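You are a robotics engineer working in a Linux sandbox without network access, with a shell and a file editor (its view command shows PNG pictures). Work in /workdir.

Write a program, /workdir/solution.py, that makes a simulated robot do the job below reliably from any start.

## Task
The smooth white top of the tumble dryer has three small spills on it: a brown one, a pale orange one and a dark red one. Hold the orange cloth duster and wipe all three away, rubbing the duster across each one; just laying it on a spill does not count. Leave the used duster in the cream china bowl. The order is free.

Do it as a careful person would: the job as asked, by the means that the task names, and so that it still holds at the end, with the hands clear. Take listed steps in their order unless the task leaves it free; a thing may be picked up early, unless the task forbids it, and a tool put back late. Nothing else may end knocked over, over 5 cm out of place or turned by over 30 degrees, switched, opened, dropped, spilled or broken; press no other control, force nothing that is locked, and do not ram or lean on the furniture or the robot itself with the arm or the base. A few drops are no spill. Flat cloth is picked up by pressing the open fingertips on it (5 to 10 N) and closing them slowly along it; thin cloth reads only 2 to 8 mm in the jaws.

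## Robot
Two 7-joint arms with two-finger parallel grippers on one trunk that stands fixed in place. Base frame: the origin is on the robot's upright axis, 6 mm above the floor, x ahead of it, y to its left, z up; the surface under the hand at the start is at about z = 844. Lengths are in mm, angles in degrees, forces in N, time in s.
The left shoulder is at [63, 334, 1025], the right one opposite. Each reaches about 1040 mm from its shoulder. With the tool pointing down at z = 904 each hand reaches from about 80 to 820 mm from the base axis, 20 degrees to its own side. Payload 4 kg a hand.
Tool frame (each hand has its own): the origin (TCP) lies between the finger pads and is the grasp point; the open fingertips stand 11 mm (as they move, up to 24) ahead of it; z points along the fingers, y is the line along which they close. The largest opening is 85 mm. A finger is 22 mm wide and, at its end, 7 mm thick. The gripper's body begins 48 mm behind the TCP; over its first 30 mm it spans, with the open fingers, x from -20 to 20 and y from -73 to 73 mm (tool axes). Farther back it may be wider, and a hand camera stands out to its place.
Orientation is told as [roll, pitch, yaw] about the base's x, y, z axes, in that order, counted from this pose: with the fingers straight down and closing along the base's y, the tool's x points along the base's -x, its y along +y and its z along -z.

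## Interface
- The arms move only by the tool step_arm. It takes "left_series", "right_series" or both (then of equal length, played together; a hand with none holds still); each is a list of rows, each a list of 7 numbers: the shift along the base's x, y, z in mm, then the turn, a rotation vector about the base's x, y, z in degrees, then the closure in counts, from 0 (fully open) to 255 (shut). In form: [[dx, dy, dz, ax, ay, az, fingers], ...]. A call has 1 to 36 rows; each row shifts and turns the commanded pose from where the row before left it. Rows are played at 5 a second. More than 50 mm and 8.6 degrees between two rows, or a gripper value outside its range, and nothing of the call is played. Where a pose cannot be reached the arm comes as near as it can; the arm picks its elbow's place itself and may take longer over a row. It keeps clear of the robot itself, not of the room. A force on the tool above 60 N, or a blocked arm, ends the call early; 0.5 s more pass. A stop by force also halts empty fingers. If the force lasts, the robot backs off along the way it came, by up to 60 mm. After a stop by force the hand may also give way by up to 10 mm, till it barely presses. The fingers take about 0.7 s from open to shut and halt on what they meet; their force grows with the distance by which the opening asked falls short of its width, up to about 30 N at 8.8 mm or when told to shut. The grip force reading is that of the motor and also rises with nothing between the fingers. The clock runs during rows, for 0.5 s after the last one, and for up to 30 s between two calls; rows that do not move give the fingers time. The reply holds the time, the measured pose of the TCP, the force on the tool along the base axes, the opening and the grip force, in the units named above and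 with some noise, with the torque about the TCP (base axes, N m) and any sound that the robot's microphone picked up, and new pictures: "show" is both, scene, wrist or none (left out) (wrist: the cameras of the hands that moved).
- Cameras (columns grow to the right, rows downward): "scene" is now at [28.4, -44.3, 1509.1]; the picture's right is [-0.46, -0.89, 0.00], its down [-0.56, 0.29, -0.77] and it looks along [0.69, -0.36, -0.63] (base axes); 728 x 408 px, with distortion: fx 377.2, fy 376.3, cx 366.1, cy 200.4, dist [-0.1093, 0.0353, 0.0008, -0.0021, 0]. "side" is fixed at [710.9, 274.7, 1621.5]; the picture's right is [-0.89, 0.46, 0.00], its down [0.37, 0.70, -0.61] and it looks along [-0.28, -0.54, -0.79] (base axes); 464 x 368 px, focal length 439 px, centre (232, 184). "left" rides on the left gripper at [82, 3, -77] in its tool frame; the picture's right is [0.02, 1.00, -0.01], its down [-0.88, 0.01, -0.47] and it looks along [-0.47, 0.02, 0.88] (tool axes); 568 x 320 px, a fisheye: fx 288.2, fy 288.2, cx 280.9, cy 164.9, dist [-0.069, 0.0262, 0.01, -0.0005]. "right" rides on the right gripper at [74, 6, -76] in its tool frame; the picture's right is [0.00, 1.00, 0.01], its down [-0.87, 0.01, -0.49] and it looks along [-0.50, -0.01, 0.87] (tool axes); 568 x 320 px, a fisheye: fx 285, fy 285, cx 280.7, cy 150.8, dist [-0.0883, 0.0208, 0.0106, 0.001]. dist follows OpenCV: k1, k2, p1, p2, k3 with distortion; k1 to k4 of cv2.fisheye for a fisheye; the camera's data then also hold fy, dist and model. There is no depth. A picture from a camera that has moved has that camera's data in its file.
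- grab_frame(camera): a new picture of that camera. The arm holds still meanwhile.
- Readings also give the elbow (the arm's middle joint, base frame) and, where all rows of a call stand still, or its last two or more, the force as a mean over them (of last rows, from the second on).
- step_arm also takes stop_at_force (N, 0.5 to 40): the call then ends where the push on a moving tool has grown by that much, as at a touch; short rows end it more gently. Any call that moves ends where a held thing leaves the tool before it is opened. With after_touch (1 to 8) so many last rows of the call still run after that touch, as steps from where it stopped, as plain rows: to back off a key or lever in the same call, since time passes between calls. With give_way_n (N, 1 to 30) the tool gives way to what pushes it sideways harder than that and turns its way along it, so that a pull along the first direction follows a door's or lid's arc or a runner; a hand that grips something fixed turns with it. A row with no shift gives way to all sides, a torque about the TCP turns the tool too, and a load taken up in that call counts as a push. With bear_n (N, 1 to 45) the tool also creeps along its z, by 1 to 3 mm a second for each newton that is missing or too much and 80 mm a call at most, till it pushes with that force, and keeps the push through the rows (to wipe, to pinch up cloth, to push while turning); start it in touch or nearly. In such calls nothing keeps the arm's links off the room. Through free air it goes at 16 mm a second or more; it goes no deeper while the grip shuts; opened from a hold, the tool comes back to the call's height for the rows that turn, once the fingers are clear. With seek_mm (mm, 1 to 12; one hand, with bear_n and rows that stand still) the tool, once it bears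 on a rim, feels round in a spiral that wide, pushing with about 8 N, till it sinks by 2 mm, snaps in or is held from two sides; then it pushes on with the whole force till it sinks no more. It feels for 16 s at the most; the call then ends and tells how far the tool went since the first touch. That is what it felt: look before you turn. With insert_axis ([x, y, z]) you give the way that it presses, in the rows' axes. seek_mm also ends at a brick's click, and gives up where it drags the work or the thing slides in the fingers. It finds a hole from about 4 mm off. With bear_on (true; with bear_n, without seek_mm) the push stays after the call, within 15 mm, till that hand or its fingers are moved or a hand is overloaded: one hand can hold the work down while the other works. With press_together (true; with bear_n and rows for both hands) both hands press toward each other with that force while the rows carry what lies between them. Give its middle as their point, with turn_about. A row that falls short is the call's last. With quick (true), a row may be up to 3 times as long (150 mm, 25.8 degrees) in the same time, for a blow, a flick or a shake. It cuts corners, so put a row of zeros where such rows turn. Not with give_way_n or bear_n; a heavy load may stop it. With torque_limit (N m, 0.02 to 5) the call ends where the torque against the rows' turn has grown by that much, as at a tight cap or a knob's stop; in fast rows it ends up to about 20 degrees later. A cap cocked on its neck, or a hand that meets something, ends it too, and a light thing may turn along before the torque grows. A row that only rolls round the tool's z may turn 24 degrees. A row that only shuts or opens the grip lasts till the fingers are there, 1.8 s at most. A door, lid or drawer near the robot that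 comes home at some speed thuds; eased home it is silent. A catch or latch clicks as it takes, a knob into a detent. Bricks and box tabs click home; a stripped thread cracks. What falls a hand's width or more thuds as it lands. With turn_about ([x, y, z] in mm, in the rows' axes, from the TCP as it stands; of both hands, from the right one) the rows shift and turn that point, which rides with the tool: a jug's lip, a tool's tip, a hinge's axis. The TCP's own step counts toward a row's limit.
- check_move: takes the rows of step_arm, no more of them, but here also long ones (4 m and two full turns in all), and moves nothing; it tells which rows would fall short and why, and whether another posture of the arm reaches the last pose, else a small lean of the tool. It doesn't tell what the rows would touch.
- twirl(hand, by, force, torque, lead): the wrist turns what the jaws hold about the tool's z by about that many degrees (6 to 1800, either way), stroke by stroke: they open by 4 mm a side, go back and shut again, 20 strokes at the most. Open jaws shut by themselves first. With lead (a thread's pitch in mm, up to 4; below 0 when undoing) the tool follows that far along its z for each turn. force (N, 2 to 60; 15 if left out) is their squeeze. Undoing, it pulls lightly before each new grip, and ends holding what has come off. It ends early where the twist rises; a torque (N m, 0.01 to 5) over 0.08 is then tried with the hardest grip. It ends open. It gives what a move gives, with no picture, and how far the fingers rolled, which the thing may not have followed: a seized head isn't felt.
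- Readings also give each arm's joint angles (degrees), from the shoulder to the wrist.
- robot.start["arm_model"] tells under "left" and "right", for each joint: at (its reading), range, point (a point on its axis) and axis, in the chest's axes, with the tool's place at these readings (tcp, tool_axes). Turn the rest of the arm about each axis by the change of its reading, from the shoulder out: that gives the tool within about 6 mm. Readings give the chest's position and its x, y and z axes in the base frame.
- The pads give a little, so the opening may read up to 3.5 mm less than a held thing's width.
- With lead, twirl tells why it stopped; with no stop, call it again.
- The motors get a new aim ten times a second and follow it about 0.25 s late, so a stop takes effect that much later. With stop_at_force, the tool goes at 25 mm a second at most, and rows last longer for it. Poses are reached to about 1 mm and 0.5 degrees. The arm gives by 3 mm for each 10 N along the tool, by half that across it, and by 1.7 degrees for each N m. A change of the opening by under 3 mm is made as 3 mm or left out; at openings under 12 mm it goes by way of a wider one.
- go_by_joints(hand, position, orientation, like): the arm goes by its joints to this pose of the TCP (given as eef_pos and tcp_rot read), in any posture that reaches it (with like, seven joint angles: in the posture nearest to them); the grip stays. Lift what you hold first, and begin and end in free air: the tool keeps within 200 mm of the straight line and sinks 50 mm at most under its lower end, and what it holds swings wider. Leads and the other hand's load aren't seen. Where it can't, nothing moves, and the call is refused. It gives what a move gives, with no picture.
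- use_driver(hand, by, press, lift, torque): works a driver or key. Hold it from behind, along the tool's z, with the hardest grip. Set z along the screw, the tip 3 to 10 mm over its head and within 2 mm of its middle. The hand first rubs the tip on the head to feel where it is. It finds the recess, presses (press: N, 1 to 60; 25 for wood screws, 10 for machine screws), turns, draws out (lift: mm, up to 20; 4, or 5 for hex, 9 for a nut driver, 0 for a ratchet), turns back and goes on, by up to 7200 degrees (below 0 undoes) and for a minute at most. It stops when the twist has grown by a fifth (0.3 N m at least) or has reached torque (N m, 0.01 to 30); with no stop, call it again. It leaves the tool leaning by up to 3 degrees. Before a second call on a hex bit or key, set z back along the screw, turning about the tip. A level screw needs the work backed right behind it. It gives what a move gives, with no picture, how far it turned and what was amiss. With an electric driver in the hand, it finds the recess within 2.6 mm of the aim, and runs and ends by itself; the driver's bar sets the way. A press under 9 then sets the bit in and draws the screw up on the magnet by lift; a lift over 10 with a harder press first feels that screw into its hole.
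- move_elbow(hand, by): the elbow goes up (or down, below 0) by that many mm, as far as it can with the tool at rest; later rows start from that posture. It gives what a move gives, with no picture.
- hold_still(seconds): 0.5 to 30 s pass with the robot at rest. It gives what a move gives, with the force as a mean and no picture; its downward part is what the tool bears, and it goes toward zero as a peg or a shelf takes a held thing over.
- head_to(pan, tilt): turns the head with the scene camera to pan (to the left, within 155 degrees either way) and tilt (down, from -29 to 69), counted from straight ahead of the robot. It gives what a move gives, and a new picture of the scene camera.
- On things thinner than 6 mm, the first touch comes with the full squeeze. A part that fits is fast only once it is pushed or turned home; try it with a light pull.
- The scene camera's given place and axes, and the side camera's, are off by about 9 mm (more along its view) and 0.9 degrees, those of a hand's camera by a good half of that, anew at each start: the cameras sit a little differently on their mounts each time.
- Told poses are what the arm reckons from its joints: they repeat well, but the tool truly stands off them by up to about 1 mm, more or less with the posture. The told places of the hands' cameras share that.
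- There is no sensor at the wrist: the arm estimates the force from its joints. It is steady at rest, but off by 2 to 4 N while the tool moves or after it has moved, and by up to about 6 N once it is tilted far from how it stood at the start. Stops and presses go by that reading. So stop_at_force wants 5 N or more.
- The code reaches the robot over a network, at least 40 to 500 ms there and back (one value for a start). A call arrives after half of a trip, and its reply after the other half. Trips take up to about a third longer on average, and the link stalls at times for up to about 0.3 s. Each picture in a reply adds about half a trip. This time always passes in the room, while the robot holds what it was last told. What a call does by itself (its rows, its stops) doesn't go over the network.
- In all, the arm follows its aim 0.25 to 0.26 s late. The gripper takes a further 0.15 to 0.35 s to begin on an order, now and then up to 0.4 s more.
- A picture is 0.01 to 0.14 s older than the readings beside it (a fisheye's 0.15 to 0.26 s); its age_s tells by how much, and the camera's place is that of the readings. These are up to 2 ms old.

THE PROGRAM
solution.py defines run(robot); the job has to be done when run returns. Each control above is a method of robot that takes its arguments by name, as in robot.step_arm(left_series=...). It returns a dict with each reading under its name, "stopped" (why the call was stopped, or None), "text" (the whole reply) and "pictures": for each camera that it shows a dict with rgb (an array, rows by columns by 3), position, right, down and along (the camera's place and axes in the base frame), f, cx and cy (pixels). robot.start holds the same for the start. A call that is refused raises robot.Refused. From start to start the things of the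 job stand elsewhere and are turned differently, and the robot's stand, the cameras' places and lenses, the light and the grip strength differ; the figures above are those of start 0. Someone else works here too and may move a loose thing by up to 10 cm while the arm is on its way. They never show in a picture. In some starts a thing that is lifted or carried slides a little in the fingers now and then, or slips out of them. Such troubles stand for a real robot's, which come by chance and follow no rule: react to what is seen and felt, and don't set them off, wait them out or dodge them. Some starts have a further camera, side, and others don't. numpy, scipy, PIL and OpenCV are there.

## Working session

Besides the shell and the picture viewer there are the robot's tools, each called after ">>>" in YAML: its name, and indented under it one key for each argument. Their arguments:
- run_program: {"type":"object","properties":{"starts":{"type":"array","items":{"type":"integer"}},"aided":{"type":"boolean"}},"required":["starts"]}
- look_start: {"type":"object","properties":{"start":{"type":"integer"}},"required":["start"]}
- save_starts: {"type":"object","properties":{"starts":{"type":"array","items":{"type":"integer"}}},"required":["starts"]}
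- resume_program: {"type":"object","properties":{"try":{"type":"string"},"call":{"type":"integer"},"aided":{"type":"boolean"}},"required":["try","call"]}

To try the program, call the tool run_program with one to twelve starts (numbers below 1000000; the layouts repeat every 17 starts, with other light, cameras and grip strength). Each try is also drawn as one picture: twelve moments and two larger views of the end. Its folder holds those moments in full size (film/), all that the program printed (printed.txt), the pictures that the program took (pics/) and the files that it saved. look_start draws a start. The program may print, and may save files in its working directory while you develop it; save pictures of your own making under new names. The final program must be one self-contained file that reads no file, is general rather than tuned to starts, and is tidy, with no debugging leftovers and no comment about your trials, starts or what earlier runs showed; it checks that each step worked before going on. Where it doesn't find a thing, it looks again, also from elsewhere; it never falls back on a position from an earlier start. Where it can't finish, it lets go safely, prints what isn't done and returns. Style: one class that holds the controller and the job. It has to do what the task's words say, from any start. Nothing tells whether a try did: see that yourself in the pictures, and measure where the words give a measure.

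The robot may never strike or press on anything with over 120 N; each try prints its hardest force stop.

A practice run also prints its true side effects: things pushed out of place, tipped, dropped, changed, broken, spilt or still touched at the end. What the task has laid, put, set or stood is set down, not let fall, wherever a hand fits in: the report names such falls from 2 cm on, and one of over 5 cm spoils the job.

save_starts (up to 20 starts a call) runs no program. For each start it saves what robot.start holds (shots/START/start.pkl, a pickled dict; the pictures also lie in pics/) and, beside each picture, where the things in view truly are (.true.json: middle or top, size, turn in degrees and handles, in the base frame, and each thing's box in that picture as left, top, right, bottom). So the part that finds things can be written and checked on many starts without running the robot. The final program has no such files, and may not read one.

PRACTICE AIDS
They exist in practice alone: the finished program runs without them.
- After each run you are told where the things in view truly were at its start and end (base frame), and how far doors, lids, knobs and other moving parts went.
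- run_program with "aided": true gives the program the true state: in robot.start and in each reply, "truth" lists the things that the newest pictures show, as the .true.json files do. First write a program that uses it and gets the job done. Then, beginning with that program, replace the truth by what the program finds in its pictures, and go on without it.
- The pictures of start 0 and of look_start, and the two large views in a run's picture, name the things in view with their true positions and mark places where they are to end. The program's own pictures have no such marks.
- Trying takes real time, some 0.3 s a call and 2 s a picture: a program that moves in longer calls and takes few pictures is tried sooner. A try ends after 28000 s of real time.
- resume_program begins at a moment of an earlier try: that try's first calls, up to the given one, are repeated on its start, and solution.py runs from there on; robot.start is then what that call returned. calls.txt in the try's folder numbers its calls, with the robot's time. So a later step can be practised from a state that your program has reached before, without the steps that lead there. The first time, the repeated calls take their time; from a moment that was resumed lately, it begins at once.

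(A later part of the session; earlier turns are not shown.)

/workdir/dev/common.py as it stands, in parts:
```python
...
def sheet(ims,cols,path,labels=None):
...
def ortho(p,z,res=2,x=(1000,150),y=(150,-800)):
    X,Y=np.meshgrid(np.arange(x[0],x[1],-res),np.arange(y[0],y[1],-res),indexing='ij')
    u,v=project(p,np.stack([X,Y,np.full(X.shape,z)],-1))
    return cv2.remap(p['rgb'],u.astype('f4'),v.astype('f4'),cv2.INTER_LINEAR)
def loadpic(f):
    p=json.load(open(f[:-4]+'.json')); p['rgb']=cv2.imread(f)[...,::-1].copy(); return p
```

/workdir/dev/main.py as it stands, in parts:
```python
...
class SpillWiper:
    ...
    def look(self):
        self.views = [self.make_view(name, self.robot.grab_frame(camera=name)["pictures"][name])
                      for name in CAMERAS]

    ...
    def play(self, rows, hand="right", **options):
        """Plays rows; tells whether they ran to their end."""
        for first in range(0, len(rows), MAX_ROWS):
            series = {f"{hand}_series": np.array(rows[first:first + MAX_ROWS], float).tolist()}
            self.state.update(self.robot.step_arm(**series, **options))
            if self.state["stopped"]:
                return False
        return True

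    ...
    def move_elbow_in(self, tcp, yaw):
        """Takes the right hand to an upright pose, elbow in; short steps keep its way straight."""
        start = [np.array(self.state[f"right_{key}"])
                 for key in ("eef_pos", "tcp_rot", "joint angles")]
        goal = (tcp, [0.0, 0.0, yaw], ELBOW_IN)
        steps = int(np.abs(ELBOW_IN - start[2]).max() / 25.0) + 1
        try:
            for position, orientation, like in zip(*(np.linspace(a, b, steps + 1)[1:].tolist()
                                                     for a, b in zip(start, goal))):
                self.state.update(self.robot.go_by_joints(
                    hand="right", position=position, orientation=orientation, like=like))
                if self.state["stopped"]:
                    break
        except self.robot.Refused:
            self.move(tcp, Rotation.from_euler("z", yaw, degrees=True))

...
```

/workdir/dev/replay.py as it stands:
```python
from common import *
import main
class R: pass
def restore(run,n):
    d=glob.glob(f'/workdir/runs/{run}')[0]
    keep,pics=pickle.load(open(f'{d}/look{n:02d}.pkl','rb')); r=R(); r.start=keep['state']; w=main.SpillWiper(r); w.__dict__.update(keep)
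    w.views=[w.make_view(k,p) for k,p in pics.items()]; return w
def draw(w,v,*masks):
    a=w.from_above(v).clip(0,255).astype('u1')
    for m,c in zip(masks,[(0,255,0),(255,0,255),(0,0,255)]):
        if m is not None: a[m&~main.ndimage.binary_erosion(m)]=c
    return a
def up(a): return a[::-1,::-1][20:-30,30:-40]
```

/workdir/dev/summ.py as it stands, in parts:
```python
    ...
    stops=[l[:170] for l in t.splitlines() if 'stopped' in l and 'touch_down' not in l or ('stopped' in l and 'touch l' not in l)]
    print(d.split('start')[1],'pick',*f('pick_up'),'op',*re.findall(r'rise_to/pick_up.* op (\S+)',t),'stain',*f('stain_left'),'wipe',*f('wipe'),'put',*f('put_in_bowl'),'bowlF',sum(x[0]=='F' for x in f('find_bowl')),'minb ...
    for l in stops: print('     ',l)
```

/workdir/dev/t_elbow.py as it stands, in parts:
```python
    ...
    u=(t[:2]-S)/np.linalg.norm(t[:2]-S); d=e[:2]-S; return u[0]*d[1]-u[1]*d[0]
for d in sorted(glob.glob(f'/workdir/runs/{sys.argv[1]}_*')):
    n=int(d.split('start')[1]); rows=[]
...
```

>>> run_program:
  starts: [60010,60011,60012,60013,60014,60015,60016,60017,60018,60019,60020,60021]

```text
start 60010: the program ran to its end; ended at 122 s after 60 calls; force stops 0; side effects: none; picture: runs/013_start60010/film.png
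truly, at the start (base frame, mm): dusting cloth middle [573.0, -497.0, 845.0], its own corners [[489.0, -400.0, 845.0], [476.0, -577.0, 845.0], [653.0, -592.0, 845.0], [666.0, -415.0, 845.0]], 100% lying open; china bowl middle [744.0, -60.0, 879.0], turned 163.0 degrees; bottom left hardware drawers hardware drawer middle [198.0, -569.0, 1173.0], slid to 0.0 (shut 0.0, open 125.0); third left hardware drawers hardware drawer middle [198.0, -569.0, 1246.0], slid to 0.0 (shut 0.0, open 125.0); second left hardware drawers hardware drawer middle [198.0, -569.0, 1319.0], slid to 0.0 (shut 0.0, open 125.0); bottom second hardware drawers hardware drawer middle [101.0, -571.0, 1173.0], slid to 0.0 (shut 0.0, open 125.0); third second hardware drawers hardware drawer middle [101.0, -571.0, 1246.0], slid to 0.0 (shut 0.0, open 125.0); tumble dryer program dial middle [262.0, -297.0, 770.0], turned to 0.0 degrees (shut 0.0, open 315.0); bottom third hardware drawers hardware drawer middle [4.0, -573.0, 1173.0], slid to 0.0 (shut 0.0, open 125.0); nail brush middle [723.0, -326.0, 861.0], turned -134.0 degrees; tumble dryer water tank middle [340.0, -112.0, 762.0], slid to 0.0 (shut 0.0, open 200.0)
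truly, at the end (base frame, mm): dusting cloth middle [744.0, -68.0, 868.0], its own corners [[721.0, -48.0, 849.0], [762.0, -125.0, 868.0], [805.0, -27.0, 867.0], [796.0, -35.0, 857.0]], 32% lying open; china bowl middle [744.0, -60.0, 879.0], turned 163.0 degrees; nail brush middle [723.0, -326.0, 861.0], turned -134.0 degrees; bottom left hardware drawers hardware drawer middle [198.0, -569.0, 1173.0], slid to 0.0 (shut 0.0, open 125.0); third left hardware drawers hardware drawer middle [198.0, -569.0, 1246.0], slid to 0.0 (shut 0.0, open 125.0); tumble dryer program dial middle [262.0, -297.0, 770.0], turned to 0.0 degrees (shut 0.0, open 315.0); tumble dryer water tank middle [340.0, -112.0, 762.0], slid to 0.0 (shut 0.0, open 200.0); second left hardware drawers hardware drawer middle [198.0, -569.0, 1319.0], slid to 0.0 (shut 0.0, open 125.0)
truly, parts that move: bottom left hardware drawers hardware drawer slides from 0 (shut) to 125 (open) mm: 0 at the start, 0 to 0 on the way, 0 at the end; third left hardware drawers hardware drawer slides from 0 (shut) to 125 (open) mm: 0 at the start, 0 to 0 on the way, 0 at the end; second left hardware drawers hardware drawer slides from 0 (shut) to 125 (open) mm: 0 at the start, 0 to 0 on the way, 0 at the end; bottom second hardware drawers hardware drawer slides from 0 (shut) to 125 (open) mm: 0 at the start, 0 to 0 on the way, 0 at the end; third second hardware drawers hardware drawer slides from 0 (shut) to 125 (open) mm: 0 at the start, 0 to 0 on the way, 0 at the end; tumble dryer program dial turns from 0 (shut) to 315 (open) degrees: 0 at the start, 0 to 0 on the way, 0 at the end; bottom third hardware drawers hardware drawer slides from 0 (shut) to 125 (open) mm: 0 at the start, 0 to 0 on the way, 0 at the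 end; tumble dryer water tank slides from 0 (shut) to 200 (open) mm: 0 at the start, 0 to 0 on the way, 0 at the end

start 60011: the program ran to its end; ended at 110 s after 60 calls; force stops 0; side effects: none; picture: runs/013_start60011/film.png
truly, at the start (base frame, mm): dusting cloth middle [583.0, -528.0, 853.0], its own corners [[494.0, -435.0, 853.0], [490.0, -612.0, 853.0], [667.0, -618.0, 853.0], [671.0, -441.0, 853.0]], 100% lying open; china bowl middle [632.0, -97.0, 886.0], turned -22.0 degrees; bottom left hardware drawers hardware drawer middle [212.0, -620.0, 1181.0], slid to 0.0 (shut 0.0, open 125.0); third left hardware drawers hardware drawer middle [212.0, -620.0, 1254.0], slid to 0.0 (shut 0.0, open 125.0); second left hardware drawers hardware drawer middle [212.0, -620.0, 1327.0], slid to 0.0 (shut 0.0, open 125.0); tumble dryer water tank middle [329.0, -156.0, 770.0], slid to 0.0 (shut 0.0, open 200.0); tumble dryer program dial middle [261.0, -345.0, 778.0], turned to 0.0 degrees (shut 0.0, open 315.0); nail brush middle [721.0, -337.0, 869.0], turned -54.0 degrees
truly, at the end (base frame, mm): dusting cloth middle [621.0, -88.0, 875.0], its own corners [[601.0, -42.0, 911.0], [580.0, -89.0, 866.0], [691.0, -59.0, 898.0], [629.0, -49.0, 856.0]], 35% lying open; china bowl middle [632.0, -97.0, 886.0], turned -22.0 degrees; nail brush middle [721.0, -337.0, 869.0], turned -54.0 degrees; bottom left hardware drawers hardware drawer middle [212.0, -620.0, 1181.0], slid to 0.0 (shut 0.0, open 125.0); third left hardware drawers hardware drawer middle [212.0, -620.0, 1254.0], slid to 0.0 (shut 0.0, open 125.0); tumble dryer program dial middle [261.0, -345.0, 778.0], turned to 0.0 degrees (shut 0.0, open 315.0); tumble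 dryer water tank middle [329.0, -156.0, 770.0], slid to 0.0 (shut 0.0, open 200.0); second left hardware drawers hardware drawer middle [212.0, -620.0, 1327.0], slid to 0.0 (shut 0.0, open 125.0)
truly, parts that move: bottom left hardware drawers hardware drawer slides from 0 (shut) to 125 (open) mm: 0 at the start, 0 to 0 on the way, 0 at the end; third left hardware drawers hardware drawer slides from 0 (shut) to 125 (open) mm: 0 at the start, 0 to 0 on the way, 0 at the end; second left hardware drawers hardware drawer slides from 0 (shut) to 125 (open) mm: 0 at the start, 0 to 0 on the way, 0 at the end; tumble dryer water tank slides from 0 (shut) to 200 (open) mm: 0 at the start, 0 to 0 on the way, 0 at the end; tumble dryer program dial turns from 0 (shut) to 315 (open) degrees: 0 at the start, 0 to 0 on the way, 0 at the end; bottom third hardware drawers hardware drawer slides from 0 (shut) to 125 (open) mm: 0 at the start, 0 to 0 on the way, 0 at the end; third third hardware drawers hardware drawer slides from 0 (shut) to 125 (open) mm: 0 at the start, 0 to 0 on the way, 0 at the end; tumble dryer drum turns from 0 (shut) to 120 (open) degrees: 0 at the start, 0 to 0 on the way, 0 at the end

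start 60012: the program ran to its end; ended at 123 s after 60 calls; force stops 0; side effects: none; picture: runs/013_start60012/film.png
truly, at the start (base frame, mm): dusting cloth middle [524.0, -519.0, 845.0], its own corners [[448.0, -414.0, 845.0], [419.0, -589.0, 845.0], [594.0, -619.0, 845.0], [623.0, -445.0, 845.0]], 100% lying open; china bowl middle [716.0, -203.0, 878.0], turned 12.0 degrees; bottom left hardware drawers hardware drawer middle [143.0, -557.0, 1173.0], slid to 0.0 (shut 0.0, open 125.0); third left hardware drawers hardware drawer middle [143.0, -557.0, 1246.0], slid to 0.0 (shut 0.0, open 125.0); second left hardware drawers hardware drawer middle [143.0, -557.0, 1319.0], slid to 0.0 (shut 0.0, open 125.0); bottom second hardware drawers hardware drawer middle [47.0, -551.0, 1173.0], slid to 0.0 (shut 0.0, open 125.0); third second hardware drawers hardware drawer middle [47.0, -551.0, 1246.0], slid to 0.0 (shut 0.0, open 125.0); nail brush middle [680.0, -369.0, 861.0], turned -61.0 degrees; second second hardware drawers hardware drawer middle [47.0, -551.0, 1319.0], slid to 0.0 (shut 0.0, open 125.0); tumble dryer water tank middle [325.0, -114.0, 763.0], slid to 0.0 (shut 0.0, open 200.0); tumble dryer program dial middle [231.0, -292.0, 771.0], turned to 0.0 degrees (shut 0.0, open 315.0)
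truly, at the end (base frame, mm): dusting cloth middle [714.0, -207.0, 867.0], its own corners [[666.0, -196.0, 856.0], [698.0, -224.0, 849.0], [761.0, -239.0, 859.0], [740.0, -159.0, 849.0]], 36% lying open; china bowl middle [716.0, -203.0, 878.0], turned 12.0 degrees; nail brush middle [680.0, -369.0, 861.0], turned -61.0 degrees; bottom left hardware drawers hardware drawer middle [143.0, -557.0, 1173.0], slid to 0.0 (shut 0.0, open 125.0); third left hardware drawers hardware drawer middle [143.0, -557.0, 1246.0], slid to 0.0 (shut 0.0, open 125.0); tumble dryer program dial middle [231.0, -292.0, 771.0], turned to 0.0 degrees (shut 0.0, open 315.0); tumble dryer water tank middle [325.0, -114.0, 763.0], slid to 0.0 (shut 0.0, open 200.0)
truly, parts that move: bottom left hardware drawers hardware drawer slides from 0 (shut) to 125 (open) mm: 0 at the start, 0 to 0 on the way, 0 at the end; third left hardware drawers hardware drawer slides from 0 (shut) to 125 (open) mm: 0 at the start, 0 to 0 on the way, 0 at the end; second left hardware drawers hardware drawer slides from 0 (shut) to 125 (open) mm: 0 at the start, 0 to 0 on the way, 0 at the end; bottom second hardware drawers hardware drawer slides from 0 (shut) to 125 (open) mm: 0 at the start, 0 to 0 on the way, 0 at the end; third second hardware drawers hardware drawer slides from 0 (shut) to 125 (open) mm: 0 at the start, 0 to 0 on the way, 0 at the end; second second hardware drawers hardware drawer slides from 0 (shut) to 125 (open) mm: 0 at the start, 0 to 0 on the way, 0 at the end; tumble dryer water tank slides from 0 (shut) to 200 (open) mm: 0 at the start, 0 to 0 on the way, 0 at the end; tumble dryer program dial turns from 0 (shut) to 315 (open) degrees: 0 at the start, 0 to 0 on the way, 0 at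 the end

start 60013: the program ran to its end; ended at 136 s after 59 calls; force stops 0; side effects: none; picture: runs/013_start60013/film.png
truly, at the start (base frame, mm): dusting cloth middle [544.0, -496.0, 844.0], its own corners [[465.0, -394.0, 844.0], [443.0, -570.0, 844.0], [619.0, -594.0, 844.0], [641.0, -418.0, 844.0]], 100% lying open; china bowl middle [732.0, -133.0, 877.0], turned 8.0 degrees; bottom left hardware drawers hardware drawer middle [166.0, -548.0, 1172.0], slid to 0.0 (shut 0.0, open 125.0); nail brush middle [725.0, -388.0, 861.0], turned -44.0 degrees; third left hardware drawers hardware drawer middle [166.0, -548.0, 1245.0], slid to 0.0 (shut 0.0, open 125.0); tumble dryer water tank middle [330.0, -99.0, 762.0], slid to 0.0 (shut 0.0, open 200.0); second left hardware drawers hardware drawer middle [166.0, -548.0, 1318.0], slid to 0.0 (shut 0.0, open 125.0); bottom second hardware drawers hardware drawer middle [69.0, -546.0, 1172.0], slid to 0.0 (shut 0.0, open 125.0); tumble dryer program dial middle [243.0, -281.0, 770.0], turned to 0.0 degrees (shut 0.0, open 315.0); third second hardware drawers hardware drawer middle [69.0, -546.0, 1245.0], slid to 0.0 (shut 0.0, open 125.0)
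truly, at the end (base frame, mm): dusting cloth middle [731.0, -139.0, 861.0], its own corners [[709.0, -174.0, 850.0], [756.0, -177.0, 856.0], [778.0, -144.0, 853.0], [735.0, -110.0, 848.0]], 30% lying open; china bowl middle [732.0, -133.0, 877.0], turned 8.0 degrees; bottom left hardware drawers hardware drawer middle [166.0, -548.0, 1172.0], slid to 0.0 (shut 0.0, open 125.0); nail brush middle [725.0, -388.0, 861.0], turned -44.0 degrees; third left hardware drawers hardware drawer middle [166.0, -548.0, 1245.0], slid to 0.0 (shut 0.0, open 125.0); tumble dryer program dial middle [243.0, -281.0, 770.0], turned to 0.0 degrees (shut 0.0, open 315.0); tumble dryer water tank middle [330.0, -99.0, 762.0], slid to 0.0 (shut 0.0, open 200.0); second left hardware drawers hardware drawer middle [166.0, -548.0, 1318.0], slid to 0.0 (shut 0.0, open 125.0)
truly, parts that move: bottom left hardware drawers hardware drawer slides from 0 (shut) to 125 (open) mm: 0 at the start, 0 to 0 on the way, 0 at the end; third left hardware drawers hardware drawer slides from 0 (shut) to 125 (open) mm: 0 at the start, 0 to 0 on the way, 0 at the end; tumble dryer water tank slides from 0 (shut) to 200 (open) mm: 0 at the start, 0 to 0 on the way, 0 at the end; second left hardware drawers hardware drawer slides from 0 (shut) to 125 (open) mm: 0 at the start, 0 to 0 on the way, 0 at the end; bottom second hardware drawers hardware drawer slides from 0 (shut) to 125 (open) mm: 0 at the start, 0 to 0 on the way, 0 at the end; tumble dryer program dial turns from 0 (shut) to 315 (open) degrees: 0 at the start, 0 to 0 on the way, 0 at the end; third second hardware drawers hardware drawer slides from 0 (shut) to 125 (open) mm: 0 at the start, 0 to 0 on the way, 0 at the end; top left hardware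 drawers hardware drawer slides from 0 (shut) to 125 (open) mm: 0 at the start, 0 to 0 on the way, 0 at the end

start 60014: the program ran to its end; ended at 106 s after 61 calls; force stops 0; side effects: none; picture: runs/013_start60014/film.png
truly, at the start (base frame, mm): dusting cloth middle [529.0, -582.0, 853.0], its own corners [[449.0, -482.0, 853.0], [428.0, -658.0, 853.0], [604.0, -680.0, 853.0], [625.0, -504.0, 853.0]], 100% lying open; china bowl middle [675.0, -189.0, 887.0], turned -2.0 degrees; bottom left hardware drawers hardware drawer middle [151.0, -639.0, 1181.0], slid to 0.0 (shut 0.0, open 125.0); third left hardware drawers hardware drawer middle [151.0, -639.0, 1254.0], slid to 0.0 (shut 0.0, open 125.0); second left hardware drawers hardware drawer middle [151.0, -639.0, 1327.0], slid to 0.0 (shut 0.0, open 125.0); bottom second hardware drawers hardware drawer middle [54.0, -638.0, 1181.0], slid to 0.0 (shut 0.0, open 125.0); third second hardware drawers hardware drawer middle [54.0, -638.0, 1254.0], slid to 0.0 (shut 0.0, open 125.0); nail brush middle [683.0, -476.0, 869.0], turned -114.0 degrees; second second hardware drawers hardware drawer middle [54.0, -638.0, 1327.0], slid to 0.0 (shut 0.0, open 125.0); tumble dryer program dial middle [225.0, -370.0, 778.0], turned to 0.0 degrees (shut 0.0, open 315.0); tumble dryer water tank middle [310.0, -188.0, 770.0], slid to 0.0 (shut 0.0, open 200.0); cold tap middle [774.0, 343.0, 933.0], turned to 0.0 degrees (shut 0.0, open 85.0); second tap spout middle [697.0, 407.0, 1132.0], turned to 0.0 degrees (shut 0.0, open 60.0)
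truly, at the end (base frame, mm): dusting cloth middle [657.0, -168.0, 883.0], its own corners [[634.0, -217.0, 859.0], [663.0, -223.0, 868.0], [697.0, -178.0, 857.0], [663.0, -122.0, 894.0]], 29% lying open; china bowl middle [675.0, -189.0, 887.0], turned -2.0 degrees; bottom left hardware drawers hardware drawer middle [151.0, -639.0, 1181.0], slid to 0.0 (shut 0.0, open 125.0); nail brush middle [683.0, -476.0, 869.0], turned -114.0 degrees; third left hardware drawers hardware drawer middle [151.0, -639.0, 1254.0], slid to 0.0 (shut 0.0, open 125.0); tumble dryer program dial middle [225.0, -370.0, 778.0], turned to 0.0 degrees (shut 0.0, open 315.0); tumble dryer water tank middle [310.0, -188.0, 770.0], slid to 0.0 (shut 0.0, open 200.0); second left hardware drawers hardware drawer middle [151.0, -639.0, 1327.0], slid to 0.0 (shut 0.0, open 125.0)
truly, parts that move: bottom left hardware drawers hardware drawer slides from 0 (shut) to 125 (open) mm: 0 at the start, 0 to 0 on the way, 0 at the end; third left hardware drawers hardware drawer slides from 0 (shut) to 125 (open) mm: 0 at the start, 0 to 0 on the way, 0 at the end; second left hardware drawers hardware drawer slides from 0 (shut) to 125 (open) mm: 0 at the start, 0 to 0 on the way, 0 at the end; bottom second hardware drawers hardware drawer slides from 0 (shut) to 125 (open) mm: 0 at the start, 0 to 0 on the way, 0 at the end; third second hardware drawers hardware drawer slides from 0 (shut) to 125 (open) mm: 0 at the start, 0 to 0 on the way, 0 at the end; second second hardware drawers hardware drawer slides from 0 (shut) to 125 (open) mm: 0 at the start, 0 to 0 on the way, 0 at the end; tumble dryer program dial turns from 0 (shut) to 315 (open) degrees: 0 at the start, 0 to 0 on the way, 0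 at the end; tumble dryer water tank slides from 0 (shut) to 200 (open) mm: 0 at the start, 0 to 0 on the way, 0 at the end

start 60015: the program ran to its end; ended at 100 s after 60 calls; force stops 0; side effects: none; picture: runs/013_start60015/film.png
truly, at the start (base frame, mm): dusting cloth middle [628.0, -610.0, 851.0], its own corners [[552.0, -506.0, 851.0], [524.0, -681.0, 851.0], [699.0, -711.0, 851.0], [727.0, -536.0, 851.0]], 100% lying open; china bowl middle [722.0, -236.0, 884.0], turned 3.0 degrees; bottom left hardware drawers hardware drawer middle [248.0, -649.0, 1179.0], slid to 0.0 (shut 0.0, open 125.0); third left hardware drawers hardware drawer middle [248.0, -649.0, 1252.0], slid to 0.0 (shut 0.0, open 125.0); tumble dryer program dial middle [334.0, -384.0, 777.0], turned to 0.0 degrees (shut 0.0, open 315.0); bottom second hardware drawers hardware drawer middle [151.0, -644.0, 1179.0], slid to 0.0 (shut 0.0, open 125.0); tumble dryer power button middle [333.0, -540.0, 761.0], slid to -0.0 (shut 0.0, open 2.0); tumble dryer water tank middle [428.0, -206.0, 769.0], slid to 0.0 (shut 0.0, open 200.0)
truly, at the end (base frame, mm): dusting cloth middle [720.0, -243.0, 871.0], its own corners [[686.0, -241.0, 855.0], [680.0, -299.0, 900.0], [789.0, -224.0, 894.0], [771.0, -203.0, 865.0]], 26% lying open; china bowl middle [722.0, -236.0, 884.0], turned 3.0 degrees; nail brush middle [828.0, -407.0, 867.0], turned -81.0 degrees; bottom left hardware drawers hardware drawer middle [248.0, -649.0, 1179.0], slid to 0.0 (shut 0.0, open 125.0); third left hardware drawers hardware drawer middle [248.0, -649.0, 1252.0], slid to 0.0 (shut 0.0, open 125.0); tumble dryer program dial middle [334.0, -384.0, 777.0], turned to 0.0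 degrees (shut 0.0, open 315.0); tumble dryer water tank middle [428.0, -206.0, 769.0], slid to 0.0 (shut 0.0, open 200.0); second left hardware drawers hardware drawer middle [248.0, -649.0, 1325.0], slid to 0.0 (shut 0.0, open 125.0)
truly, parts that move: bottom left hardware drawers hardware drawer slides from 0 (shut) to 125 (open) mm: 0 at the start, 0 to 0 on the way, 0 at the end; third left hardware drawers hardware drawer slides from 0 (shut) to 125 (open) mm: 0 at the start, 0 to 0 on the way, 0 at the end; tumble dryer program dial turns from 0 (shut) to 315 (open) degrees: 0 at the start, 0 to 0 on the way, 0 at the end; bottom second hardware drawers hardware drawer slides from 0 (shut) to 125 (open) mm: 0 at the start, 0 to 0 on the way, 0 at the end; tumble dryer power button slides from 0 (shut) to 2 (open) mm: -0 at the start, -0 to -0 on the way, -0 at the end; tumble dryer water tank slides from 0 (shut) to 200 (open) mm: 0 at the start, 0 to 0 on the way, 0 at the end; second left hardware drawers hardware drawer slides from 0 (shut) to 125 (open) mm: 0 at the start, 0 to 0 on the way, 0 at the end; third second hardware drawers hardware drawer slides from 0 (shut) to 125 (open) mm: 0 at the start, 0 to 0 on the way, 0 at the end

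start 60016: the program ran to its end; ended at 107 s after 60 calls; force stops 0; side effects: none; picture: runs/013_start60016/film.png
truly, at the start (base frame, mm): dusting cloth middle [517.0, -574.0, 848.0], its own corners [[448.0, -465.0, 848.0], [409.0, -638.0, 848.0], [582.0, -678.0, 848.0], [621.0, -505.0, 848.0]], 100% lying open; china bowl middle [723.0, -238.0, 884.0], turned -7.0 degrees; bottom left hardware drawers hardware drawer middle [136.0, -591.0, 1176.0], slid to 0.0 (shut 0.0, open 125.0); third left hardware drawers hardware drawer middle [136.0, -591.0, 1249.0], slid to 0.0 (shut 0.0, open 125.0); tumble dryer water tank middle [341.0, -159.0, 765.0], slid to 0.0 (shut 0.0, open 200.0); second left hardware drawers hardware drawer middle [136.0, -591.0, 1322.0], slid to 0.0 (shut 0.0, open 125.0); bottom second hardware drawers hardware drawer middle [39.0, -579.0, 1176.0], slid to 0.0 (shut 0.0, open 125.0); top left hardware drawers hardware drawer middle [136.0, -591.0, 1395.0], slid to 0.0 (shut 0.0, open 125.0); third second hardware drawers hardware drawer middle [39.0, -579.0, 1249.0], slid to 0.0 (shut 0.0, open 125.0); second second hardware drawers hardware drawer middle [39.0, -579.0, 1322.0], slid to 0.0 (shut 0.0, open 125.0); nail brush middle [681.0, -398.0, 864.0], turned -131.0 degrees; tumble dryer program dial middle [237.0, -331.0, 773.0], turned to 0.0 degrees (shut 0.0, open 315.0); top second hardware drawers hardware drawer middle [39.0, -579.0, 1395.0], slid to 0.0 (shut 0.0, open 125.0)
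truly, at the end (base frame, mm): dusting cloth middle [712.0, -221.0, 868.0], its own corners [[667.0, -242.0, 867.0], [695.0, -255.0, 863.0], [749.0, -186.0, 868.0], [728.0, -211.0, 852.0]], 23% lying open; china bowl middle [723.0, -238.0, 884.0], turned -7.0 degrees; nail brush middle [681.0, -398.0, 864.0], turned -131.0 degrees; bottom left hardware drawers hardware drawer middle [136.0, -591.0, 1176.0], slid to 0.0 (shut 0.0, open 125.0); third left hardware drawers hardware drawer middle [136.0, -591.0, 1249.0], slid to 0.0 (shut 0.0, open 125.0); tumble dryer program dial middle [237.0, -331.0, 773.0], turned to 0.0 degrees (shut 0.0, open 315.0); tumble dryer water tank middle [341.0, -159.0, 765.0], slid to 0.0 (shut 0.0, open 200.0); second left hardware drawers hardware drawer middle [136.0, -591.0, 1322.0], slid to 0.0 (shut 0.0, open 125.0); tumble dryer power button middle [227.0, -486.0, 757.0], slid to -0.0 (shut 0.0, open 2.0)
truly, parts that move: bottom left hardware drawers hardware drawer slides from 0 (shut) to 125 (open) mm: 0 at the start, 0 to 0 on the way, 0 at the end; third left hardware drawers hardware drawer slides from 0 (shut) to 125 (open) mm: 0 at the start, 0 to 0 on the way, 0 at the end; tumble dryer water tank slides from 0 (shut) to 200 (open) mm: 0 at the start, 0 to 0 on the way, 0 at the end; second left hardware drawers hardware drawer slides from 0 (shut) to 125 (open) mm: 0 at the start, 0 to 0 on the way, 0 at the end; bottom second hardware drawers hardware drawer slides from 0 (shut) to 125 (open) mm: 0 at the start, 0 to 0 on the way, 0 at the end; top left hardware drawers hardware drawer slides from 0 (shut) to 125 (open) mm: 0 at the start, 0 to 0 on the way, 0 at the end; third second hardware drawers hardware drawer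 slides from 0 (shut) to 125 (open) mm: 0 at the start, 0 to 0 on the way, 0 at the end; second second hardware drawers hardware drawer slides from 0 (shut) to 125 (open) mm: 0 at the start, 0 to 0 on the way, 0 at the end

start 60017: the program ran to its end; ended at 100 s after 58 calls; force stops 0; side effects: none; picture: runs/013_start60017/film.png
truly, at the start (base frame, mm): dusting cloth middle [599.0, -499.0, 849.0], its own corners [[515.0, -403.0, 849.0], [502.0, -579.0, 849.0], [679.0, -593.0, 849.0], [692.0, -416.0, 849.0]], 100% lying open; china bowl middle [788.0, -160.0, 881.0], turned 73.0 degrees; third left hardware drawers hardware drawer middle [225.0, -573.0, 1250.0], slid to 0.0 (shut 0.0, open 125.0); bottom second hardware drawers hardware drawer middle [128.0, -576.0, 1177.0], slid to 0.0 (shut 0.0, open 125.0); nail brush middle [732.0, -365.0, 865.0], turned -106.0 degrees; tumble dryer program dial middle [286.0, -302.0, 774.0], turned to 0.0 degrees (shut 0.0, open 315.0); tumble dryer start button middle [302.0, -561.0, 758.0], slid to -0.0 (shut 0.0, open 2.0); third second hardware drawers hardware drawer middle [128.0, -576.0, 1250.0], slid to 0.0 (shut 0.0, open 125.0); tumble dryer water tank middle [363.0, -116.0, 766.0], slid to 0.0 (shut 0.0, open 200.0); bottom third hardware drawers hardware drawer middle [31.0, -579.0, 1177.0], slid to 0.0 (shut 0.0, open 125.0)
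truly, at the end (base frame, mm): dusting cloth middle [788.0, -178.0, 864.0], its own corners [[747.0, -193.0, 852.0], [824.0, -188.0, 852.0], [796.0, -212.0, 868.0], [789.0, -140.0, 852.0]], 25% lying open; china bowl middle [788.0, -160.0, 881.0], turned 73.0 degrees; nail brush middle [732.0, -365.0, 865.0], turned -106.0 degrees; bottom left hardware drawers hardware drawer middle [225.0, -573.0, 1177.0], slid to 0.0 (shut 0.0, open 125.0); third left hardware drawers hardware drawer middle [225.0, -573.0, 1250.0], slid to 0.0 (shut 0.0, open 125.0); tumble dryer program dial middle [286.0, -302.0, 774.0], turned to 0.0 degrees (shut 0.0, open 315.0); tumble dryer water tank middle [363.0, -116.0, 766.0], slid to 0.0 (shut 0.0, open 200.0); second left hardware drawers hardware drawer middle [225.0, -573.0, 1323.0], slid to 0.0 (shut 0.0, open 125.0)
truly, parts that move: third left hardware drawers hardware drawer slides from 0 (shut) to 125 (open) mm: 0 at the start, 0 to 0 on the way, 0 at the end; bottom second hardware drawers hardware drawer slides from 0 (shut) to 125 (open) mm: 0 at the start, 0 to 0 on the way, 0 at the end; tumble dryer program dial turns from 0 (shut) to 315 (open) degrees: 0 at the start, 0 to 0 on the way, 0 at the end; tumble dryer start button slides from 0 (shut) to 2 (open) mm: -0 at the start, -0 to -0 on the way, -0 at the end; third second hardware drawers hardware drawer slides from 0 (shut) to 125 (open) mm: 0 at the start, 0 to 0 on the way, 0 at the end; tumble dryer water tank slides from 0 (shut) to 200 (open) mm: 0 at the start, 0 to 0 on the way, 0 at the end; bottom third hardware drawers hardware drawer slides from 0 (shut) to 125 (open) mm: 0 at the start, 0 to 0 on the way, 0 at the end; bottom left hardware drawers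 hardware drawer slides from 0 (shut) to 125 (open) mm: 0 at the start, 0 to 0 on the way, 0 at the end

start 60018: the program ran to its end; ended at 118 s after 63 calls; force stops 0; side effects: none; picture: runs/013_start60018/film.png
truly, at the start (base frame, mm): dusting cloth middle [517.0, -591.0, 846.0], its own corners [[448.0, -482.0, 846.0], [409.0, -655.0, 846.0], [582.0, -696.0, 846.0], [621.0, -523.0, 846.0]], 100% lying open; china bowl middle [731.0, -288.0, 882.0], turned 66.0 degrees; bottom left hardware drawers hardware drawer middle [135.0, -608.0, 1174.0], slid to 0.0 (shut 0.0, open 125.0); third left hardware drawers hardware drawer middle [135.0, -608.0, 1247.0], slid to 0.0 (shut 0.0, open 125.0); second left hardware drawers hardware drawer middle [135.0, -608.0, 1320.0], slid to 0.0 (shut 0.0, open 125.0); bottom second hardware drawers hardware drawer middle [39.0, -596.0, 1174.0], slid to 0.0 (shut 0.0, open 125.0); tumble dryer water tank middle [341.0, -176.0, 764.0], slid to 0.0 (shut 0.0, open 200.0); third second hardware drawers hardware drawer middle [39.0, -596.0, 1247.0], slid to 0.0 (shut 0.0, open 125.0); second second hardware drawers hardware drawer middle [39.0, -596.0, 1320.0], slid to 0.0 (shut 0.0, open 125.0); bottom third hardware drawers hardware drawer middle [-57.0, -585.0, 1174.0], slid to 0.0 (shut 0.0, open 125.0); tumble dryer program dial middle [237.0, -348.0, 772.0], turned to 0.0 degrees (shut 0.0, open 315.0); third third hardware drawers hardware drawer middle [-57.0, -585.0, 1247.0], slid to 0.0 (shut 0.0, open 125.0); second third hardware drawers hardware drawer middle [-57.0, -585.0, 1320.0], slid to 0.0 (shut 0.0, open 125.0)
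truly, at the end (base frame, mm): dusting cloth middle [740.0, -290.0, 860.0], its own corners [[696.0, -265.0, 850.0], [755.0, -323.0, 850.0], [785.0, -270.0, 858.0], [765.0, -253.0, 850.0]], 25% lying open; china bowl middle [731.0, -288.0, 882.0], turned 66.0 degrees; nail brush middle [685.0, -484.0, 862.0], turned -116.0 degrees; bottom left hardware drawers hardware drawer middle [135.0, -608.0, 1174.0], slid to 0.0 (shut 0.0, open 125.0); third left hardware drawers hardware drawer middle [135.0, -608.0, 1247.0], slid to 0.0 (shut 0.0, open 125.0); tumble dryer program dial middle [237.0, -348.0, 772.0], turned to 0.0 degrees (shut 0.0, open 315.0); tumble dryer water tank middle [341.0, -176.0, 764.0], slid to 0.0 (shut 0.0, open 200.0); second left hardware drawers hardware drawer middle [135.0, -608.0, 1320.0], slid to 0.0 (shut 0.0, open 125.0)
truly, parts that move: bottom left hardware drawers hardware drawer slides from 0 (shut) to 125 (open) mm: 0 at the start, 0 to 0 on the way, 0 at the end; third left hardware drawers hardware drawer slides from 0 (shut) to 125 (open) mm: 0 at the start, 0 to 0 on the way, 0 at the end; second left hardware drawers hardware drawer slides from 0 (shut) to 125 (open) mm: 0 at the start, 0 to 0 on the way, 0 at the end; bottom second hardware drawers hardware drawer slides from 0 (shut) to 125 (open) mm: 0 at the start, 0 to 0 on the way, 0 at the end; tumble dryer water tank slides from 0 (shut) to 200 (open) mm: 0 at the start, 0 to 0 on the way, 0 at the end; third second hardware drawers hardware drawer slides from 0 (shut) to 125 (open) mm: 0 at the start, 0 to 0 on the way, 0 at the end; second second hardware drawers hardware drawer slides from 0 (shut) to 125 (open) mm: 0 at the start, 0 to 0 on the way, 0 at the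 end; bottom third hardware drawers hardware drawer slides from 0 (shut) to 125 (open) mm: 0 at the start, 0 to 0 on the way, 0 at the end

start 60019: the program ran to its end; ended at 113 s after 61 calls; force stops 0; side effects: none; picture: runs/013_start60019/film.png
truly, at the start (base frame, mm): dusting cloth middle [603.0, -498.0, 859.0], its own corners [[516.0, -403.0, 859.0], [508.0, -580.0, 859.0], [685.0, -590.0, 859.0], [694.0, -413.0, 859.0]], 100% lying open; china bowl middle [708.0, -68.0, 895.0], turned -54.0 degrees; bottom left hardware drawers hardware drawer middle [230.0, -581.0, 1187.0], slid to 0.0 (shut 0.0, open 125.0); third left hardware drawers hardware drawer middle [230.0, -581.0, 1260.0], slid to 0.0 (shut 0.0, open 125.0); second left hardware drawers hardware drawer middle [230.0, -581.0, 1333.0], slid to 0.0 (shut 0.0, open 125.0); bottom second hardware drawers hardware drawer middle [133.0, -586.0, 1187.0], slid to 0.0 (shut 0.0, open 125.0); tumble dryer water tank middle [358.0, -120.0, 776.0], slid to 0.0 (shut 0.0, open 200.0); tumble dryer program dial middle [286.0, -308.0, 784.0], turned to 0.0 degrees (shut 0.0, open 315.0); tumble dryer power button middle [302.0, -462.0, 768.0], slid to -0.0 (shut 0.0, open 2.0)
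truly, at the end (base frame, mm): dusting cloth middle [713.0, -80.0, 876.0], its own corners [[707.0, -93.0, 863.0], [722.0, -98.0, 863.0], [745.0, -25.0, 879.0], [679.0, -73.0, 863.0]], 28% lying open; china bowl middle [708.0, -68.0, 895.0], turned -54.0 degrees; bottom left hardware drawers hardware drawer middle [230.0, -581.0, 1187.0], slid to 0.0 (shut 0.0, open 125.0); third left hardware drawers hardware drawer middle [230.0, -581.0, 1260.0], slid to 0.0 (shut 0.0, open 125.0); tumble dryer program dial middle [286.0, -308.0, 784.0], turned to 0.0 degrees (shut 0.0, open 315.0); tumble dryer water tank middle [358.0, -120.0, 776.0], slid to 0.0 (shut 0.0, open 200.0); nail brush middle [810.0, -350.0, 875.0], turned -97.0 degrees; second left hardware drawers hardware drawer middle [230.0, -581.0, 1333.0], slid to 0.0 (shut 0.0, open 125.0)
truly, parts that move: bottom left hardware drawers hardware drawer slides from 0 (shut) to 125 (open) mm: 0 at the start, 0 to 0 on the way, 0 at the end; third left hardware drawers hardware drawer slides from 0 (shut) to 125 (open) mm: 0 at the start, 0 to 0 on the way, 0 at the end; second left hardware drawers hardware drawer slides from 0 (shut) to 125 (open) mm: 0 at the start, 0 to 0 on the way, 0 at the end; bottom second hardware drawers hardware drawer slides from 0 (shut) to 125 (open) mm: 0 at the start, 0 to 0 on the way, 0 at the end; tumble dryer water tank slides from 0 (shut) to 200 (open) mm: 0 at the start, 0 to 0 on the way, 0 at the end; tumble dryer program dial turns from 0 (shut) to 315 (open) degrees: 0 at the start, 0 to 0 on the way, 0 at the end; tumble dryer power button slides from 0 (shut) to 2 (open) mm: -0 at the start, -0 to -0 on the way, -0 at the end; third second hardware drawers hardware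 drawer slides from 0 (shut) to 125 (open) mm: 0 at the start, 0 to 0 on the way, 0 at the end

start 60020: the program ran to its end; ended at 106 s after 65 calls; force stops 0; side effects: none; picture: runs/013_start60020/film.png
truly, at the start (base frame, mm): dusting cloth middle [592.0, -498.0, 845.0], its own corners [[508.0, -401.0, 845.0], [494.0, -577.0, 845.0], [671.0, -593.0, 845.0], [685.0, -416.0, 845.0]], 100% lying open; china bowl middle [621.0, -77.0, 879.0], turned -118.0 degrees; bottom left hardware drawers hardware drawer middle [216.0, -569.0, 1173.0], slid to 0.0 (shut 0.0, open 125.0); third left hardware drawers hardware drawer middle [216.0, -569.0, 1246.0], slid to 0.0 (shut 0.0, open 125.0); tumble dryer water tank middle [359.0, -113.0, 763.0], slid to 0.0 (shut 0.0, open 200.0); second left hardware drawers hardware drawer middle [216.0, -569.0, 1319.0], slid to 0.0 (shut 0.0, open 125.0); bottom second hardware drawers hardware drawer middle [119.0, -571.0, 1173.0], slid to 0.0 (shut 0.0, open 125.0); third second hardware drawers hardware drawer middle [119.0, -571.0, 1246.0], slid to 0.0 (shut 0.0, open 125.0); tumble dryer program dial middle [280.0, -298.0, 771.0], turned to 0.0 degrees (shut 0.0, open 315.0); bottom third hardware drawers hardware drawer middle [22.0, -573.0, 1173.0], slid to 0.0 (shut 0.0, open 125.0); third third hardware drawers hardware drawer middle [22.0, -573.0, 1246.0], slid to 0.0 (shut 0.0, open 125.0)
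truly, at the end (base frame, mm): dusting cloth middle [606.0, -88.0, 864.0], its own corners [[582.0, -64.0, 850.0], [619.0, -142.0, 883.0], [642.0, -43.0, 849.0], [585.0, -68.0, 849.0]], 29% lying open; china bowl middle [621.0, -77.0, 879.0], turned -118.0 degrees; bottom left hardware drawers hardware drawer middle [216.0, -569.0, 1173.0], slid to 0.0 (shut 0.0, open 125.0); third left hardware drawers hardware drawer middle [216.0, -569.0, 1246.0], slid to 0.0 (shut 0.0, open 125.0); tumble dryer program dial middle [280.0, -298.0, 771.0], turned to 0.0 degrees (shut 0.0, open 315.0); nail brush middle [790.0, -333.0, 861.0], turned -134.0 degrees; tumble dryer water tank middle [359.0, -113.0, 763.0], slid to 0.0 (shut 0.0, open 200.0); second left hardware drawers hardware drawer middle [216.0, -569.0, 1319.0], slid to 0.0 (shut 0.0, open 125.0); tumble dryer power button middle [292.0, -453.0, 755.0], slid to -0.0 (shut 0.0, open 2.0)
truly, parts that move: bottom left hardware drawers hardware drawer slides from 0 (shut) to 125 (open) mm: 0 at the start, 0 to 0 on the way, 0 at the end; third left hardware drawers hardware drawer slides from 0 (shut) to 125 (open) mm: 0 at the start, 0 to 0 on the way, 0 at the end; tumble dryer water tank slides from 0 (shut) to 200 (open) mm: 0 at the start, 0 to 0 on the way, 0 at the end; second left hardware drawers hardware drawer slides from 0 (shut) to 125 (open) mm: 0 at the start, 0 to 0 on the way, 0 at the end; bottom second hardware drawers hardware drawer slides from 0 (shut) to 125 (open) mm: 0 at the start, 0 to 0 on the way, 0 at the end; third second hardware drawers hardware drawer slides from 0 (shut) to 125 (open) mm: 0 at the start, 0 to 0 on the way, 0 at the end; tumble dryer program dial turns from 0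 (shut) to 315 (open) degrees: 0 at the start, 0 to 0 on the way, 0 at the end; bottom third hardware drawers hardware drawer slides from 0 (shut) to 125 (open) mm: 0 at the start, 0 to 0 on the way, 0 at the end

start 60021: the program ran to its end; ended at 118 s after 58 calls; force stops 0; side effects: none; picture: runs/013_start60021/film.png
truly, at the start (base frame, mm): dusting cloth middle [596.0, -440.0, 841.0], its own corners [[505.0, -348.0, 841.0], [504.0, -525.0, 841.0], [681.0, -528.0, 841.0], [683.0, -351.0, 841.0]], 100% lying open; china bowl middle [766.0, -51.0, 878.0], turned -162.0 degrees; bottom left hardware drawers hardware drawer middle [226.0, -537.0, 1169.0], slid to 0.0 (shut 0.0, open 125.0); third left hardware drawers hardware drawer middle [226.0, -537.0, 1242.0], slid to 0.0 (shut 0.0, open 125.0); second left hardware drawers hardware drawer middle [226.0, -537.0, 1315.0], slid to 0.0 (shut 0.0, open 125.0); bottom second hardware drawers hardware drawer middle [129.0, -545.0, 1169.0], slid to 0.0 (shut 0.0, open 125.0); tumble dryer program dial middle [271.0, -261.0, 767.0], turned to 0.0 degrees (shut 0.0, open 315.0); third second hardware drawers hardware drawer middle [129.0, -545.0, 1242.0], slid to 0.0 (shut 0.0, open 125.0); nail brush middle [780.0, -294.0, 857.0], turned -45.0 degrees; tumble dryer water tank middle [337.0, -71.0, 759.0], slid to 0.0 (shut 0.0, open 200.0); top left hardware drawers hardware drawer middle [226.0, -537.0, 1388.0], slid to 0.0 (shut 0.0, open 125.0); second second hardware drawers hardware drawer middle [129.0, -545.0, 1315.0], slid to 0.0 (shut 0.0, open 125.0)
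truly, at the end (base frame, mm): dusting cloth middle [784.0, -54.0, 856.0], its own corners [[739.0, -37.0, 845.0], [787.0, -76.0, 845.0], [797.0, -35.0, 845.0], [763.0, -9.0, 845.0]], 22% lying open; china bowl middle [766.0, -51.0, 878.0], turned -162.0 degrees; bottom left hardware drawers hardware drawer middle [226.0, -537.0, 1169.0], slid to 0.0 (shut 0.0, open 125.0); third left hardware drawers hardware drawer middle [226.0, -537.0, 1242.0], slid to 0.0 (shut 0.0, open 125.0); tumble dryer program dial middle [271.0, -261.0, 767.0], turned to 0.0 degrees (shut 0.0, open 315.0); nail brush middle [780.0, -294.0, 857.0], turned -45.0 degrees; tumble dryer water tank middle [337.0, -71.0, 759.0], slid to 0.0 (shut 0.0, open 200.0); second left hardware drawers hardware drawer middle [226.0, -537.0, 1315.0], slid to 0.0 (shut 0.0, open 125.0)
truly, parts that move: bottom left hardware drawers hardware drawer slides from 0 (shut) to 125 (open) mm: 0 at the start, 0 to 0 on the way, 0 at the end; third left hardware drawers hardware drawer slides from 0 (shut) to 125 (open) mm: 0 at the start, 0 to 0 on the way, 0 at the end; second left hardware drawers hardware drawer slides from 0 (shut) to 125 (open) mm: 0 at the start, 0 to 0 on the way, 0 at the end; bottom second hardware drawers hardware drawer slides from 0 (shut) to 125 (open) mm: 0 at the start, 0 to 0 on the way, 0 at the end; tumble dryer program dial turns from 0 (shut) to 315 (open) degrees: 0 at the start, 0 to 0 on the way, 0 at the end; third second hardware drawers hardware drawer slides from 0 (shut) to 125 (open) mm: 0 at the start, 0 to 0 on the way, 0 at the end; tumble dryer water tank slides from 0 (shut) to 200 (open) mm: 0 at the start, 0 to 0 on the way, 0 at the end; top left hardware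 drawers hardware drawer slides from 0 (shut) to 125 (open) mm: 0 at the start, 0 to 0 on the way, 0 at the end
```

```bash
cd /workdir/dev; cat > ends.py <<'E'
from replay import *
import sys
ims=[];lab=[]
for d in sorted(glob.glob(f'/workdir/runs/{sys.argv[1]}_*')):
    f=sorted(glob.glob(d+'/pics/*_left.png')); f=[x for x in f if not x.endswith('000_left.png')]
    a,b=(ortho(loadpic(x),848,res=3,x=(950,290),y=(50,-700)) for x in (f[0],f[-1]))
    m=np.median(b[100:190,50:170].reshape(-1,3),0); e=(170+2.5*170*(cv2.GaussianBlur(b,(0,0),.7)/m-1)).clip(0,255).astype('u1')
    ims.append(np.hstack([a,e])); lab.append(d.split('start')[1])
    c=''.join({'step_arm':'s','grab_frame':'g','go_by_joints':'J','head_to':'h'}[l.split()[3]] for l in open(d+'/calls.txt')).replace('ggg','|')
    print(lab[-1],c,repr(open(d+'/printed.txt').read()))
sheet(ims,3,'/workdir/view/ends.png',lab)
E
python3 ends.py 013
```

```text
60010 shJJJ|s|ss|ssssss|s|s|s|ss|s|sssss|sJ| ''
60011 shJJJ|s|ss|ssssss|s|s|s|ss|s|sssss|sJ| ''
60012 shJJJ|s|ss|ssssss|s|s|s|ss|s|sssss|sJ| ''
60013 shJJ|s|ss|ssssss|s|s|s|ss|s|sssss|sJ| ''
60014 shJJJ|s|ss|ssssss|s|s|s|ss|s|sssss|sJJ| ''
60015 shJJ|s|ss|ssssss|s|s|s|ss|s|sssss|sJJ| ''
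60016 shJJJ|s|ss|ssssss|s|s|s|ss|s|sssss|sJ| ''
60017 shJ|s|ss|ssssss|s|s|s|ss|s|sssss|sJ| ''
60018 shJJJJJJ|s|ss|ssssss|s|s|s|ss|s|sssss|sJ| ''
60019 shJJJ|s|ss|sssssss|s|s|s|ss|s|sssss|sJ| ''
60020 shJJ|shJ|s|ss|ssssss|s|s|s|ss|s|sssss|sJ| ''
60021 shJ|s|ss|ssssss|s|s|s|ss|s|sssss|sJ| ''
```

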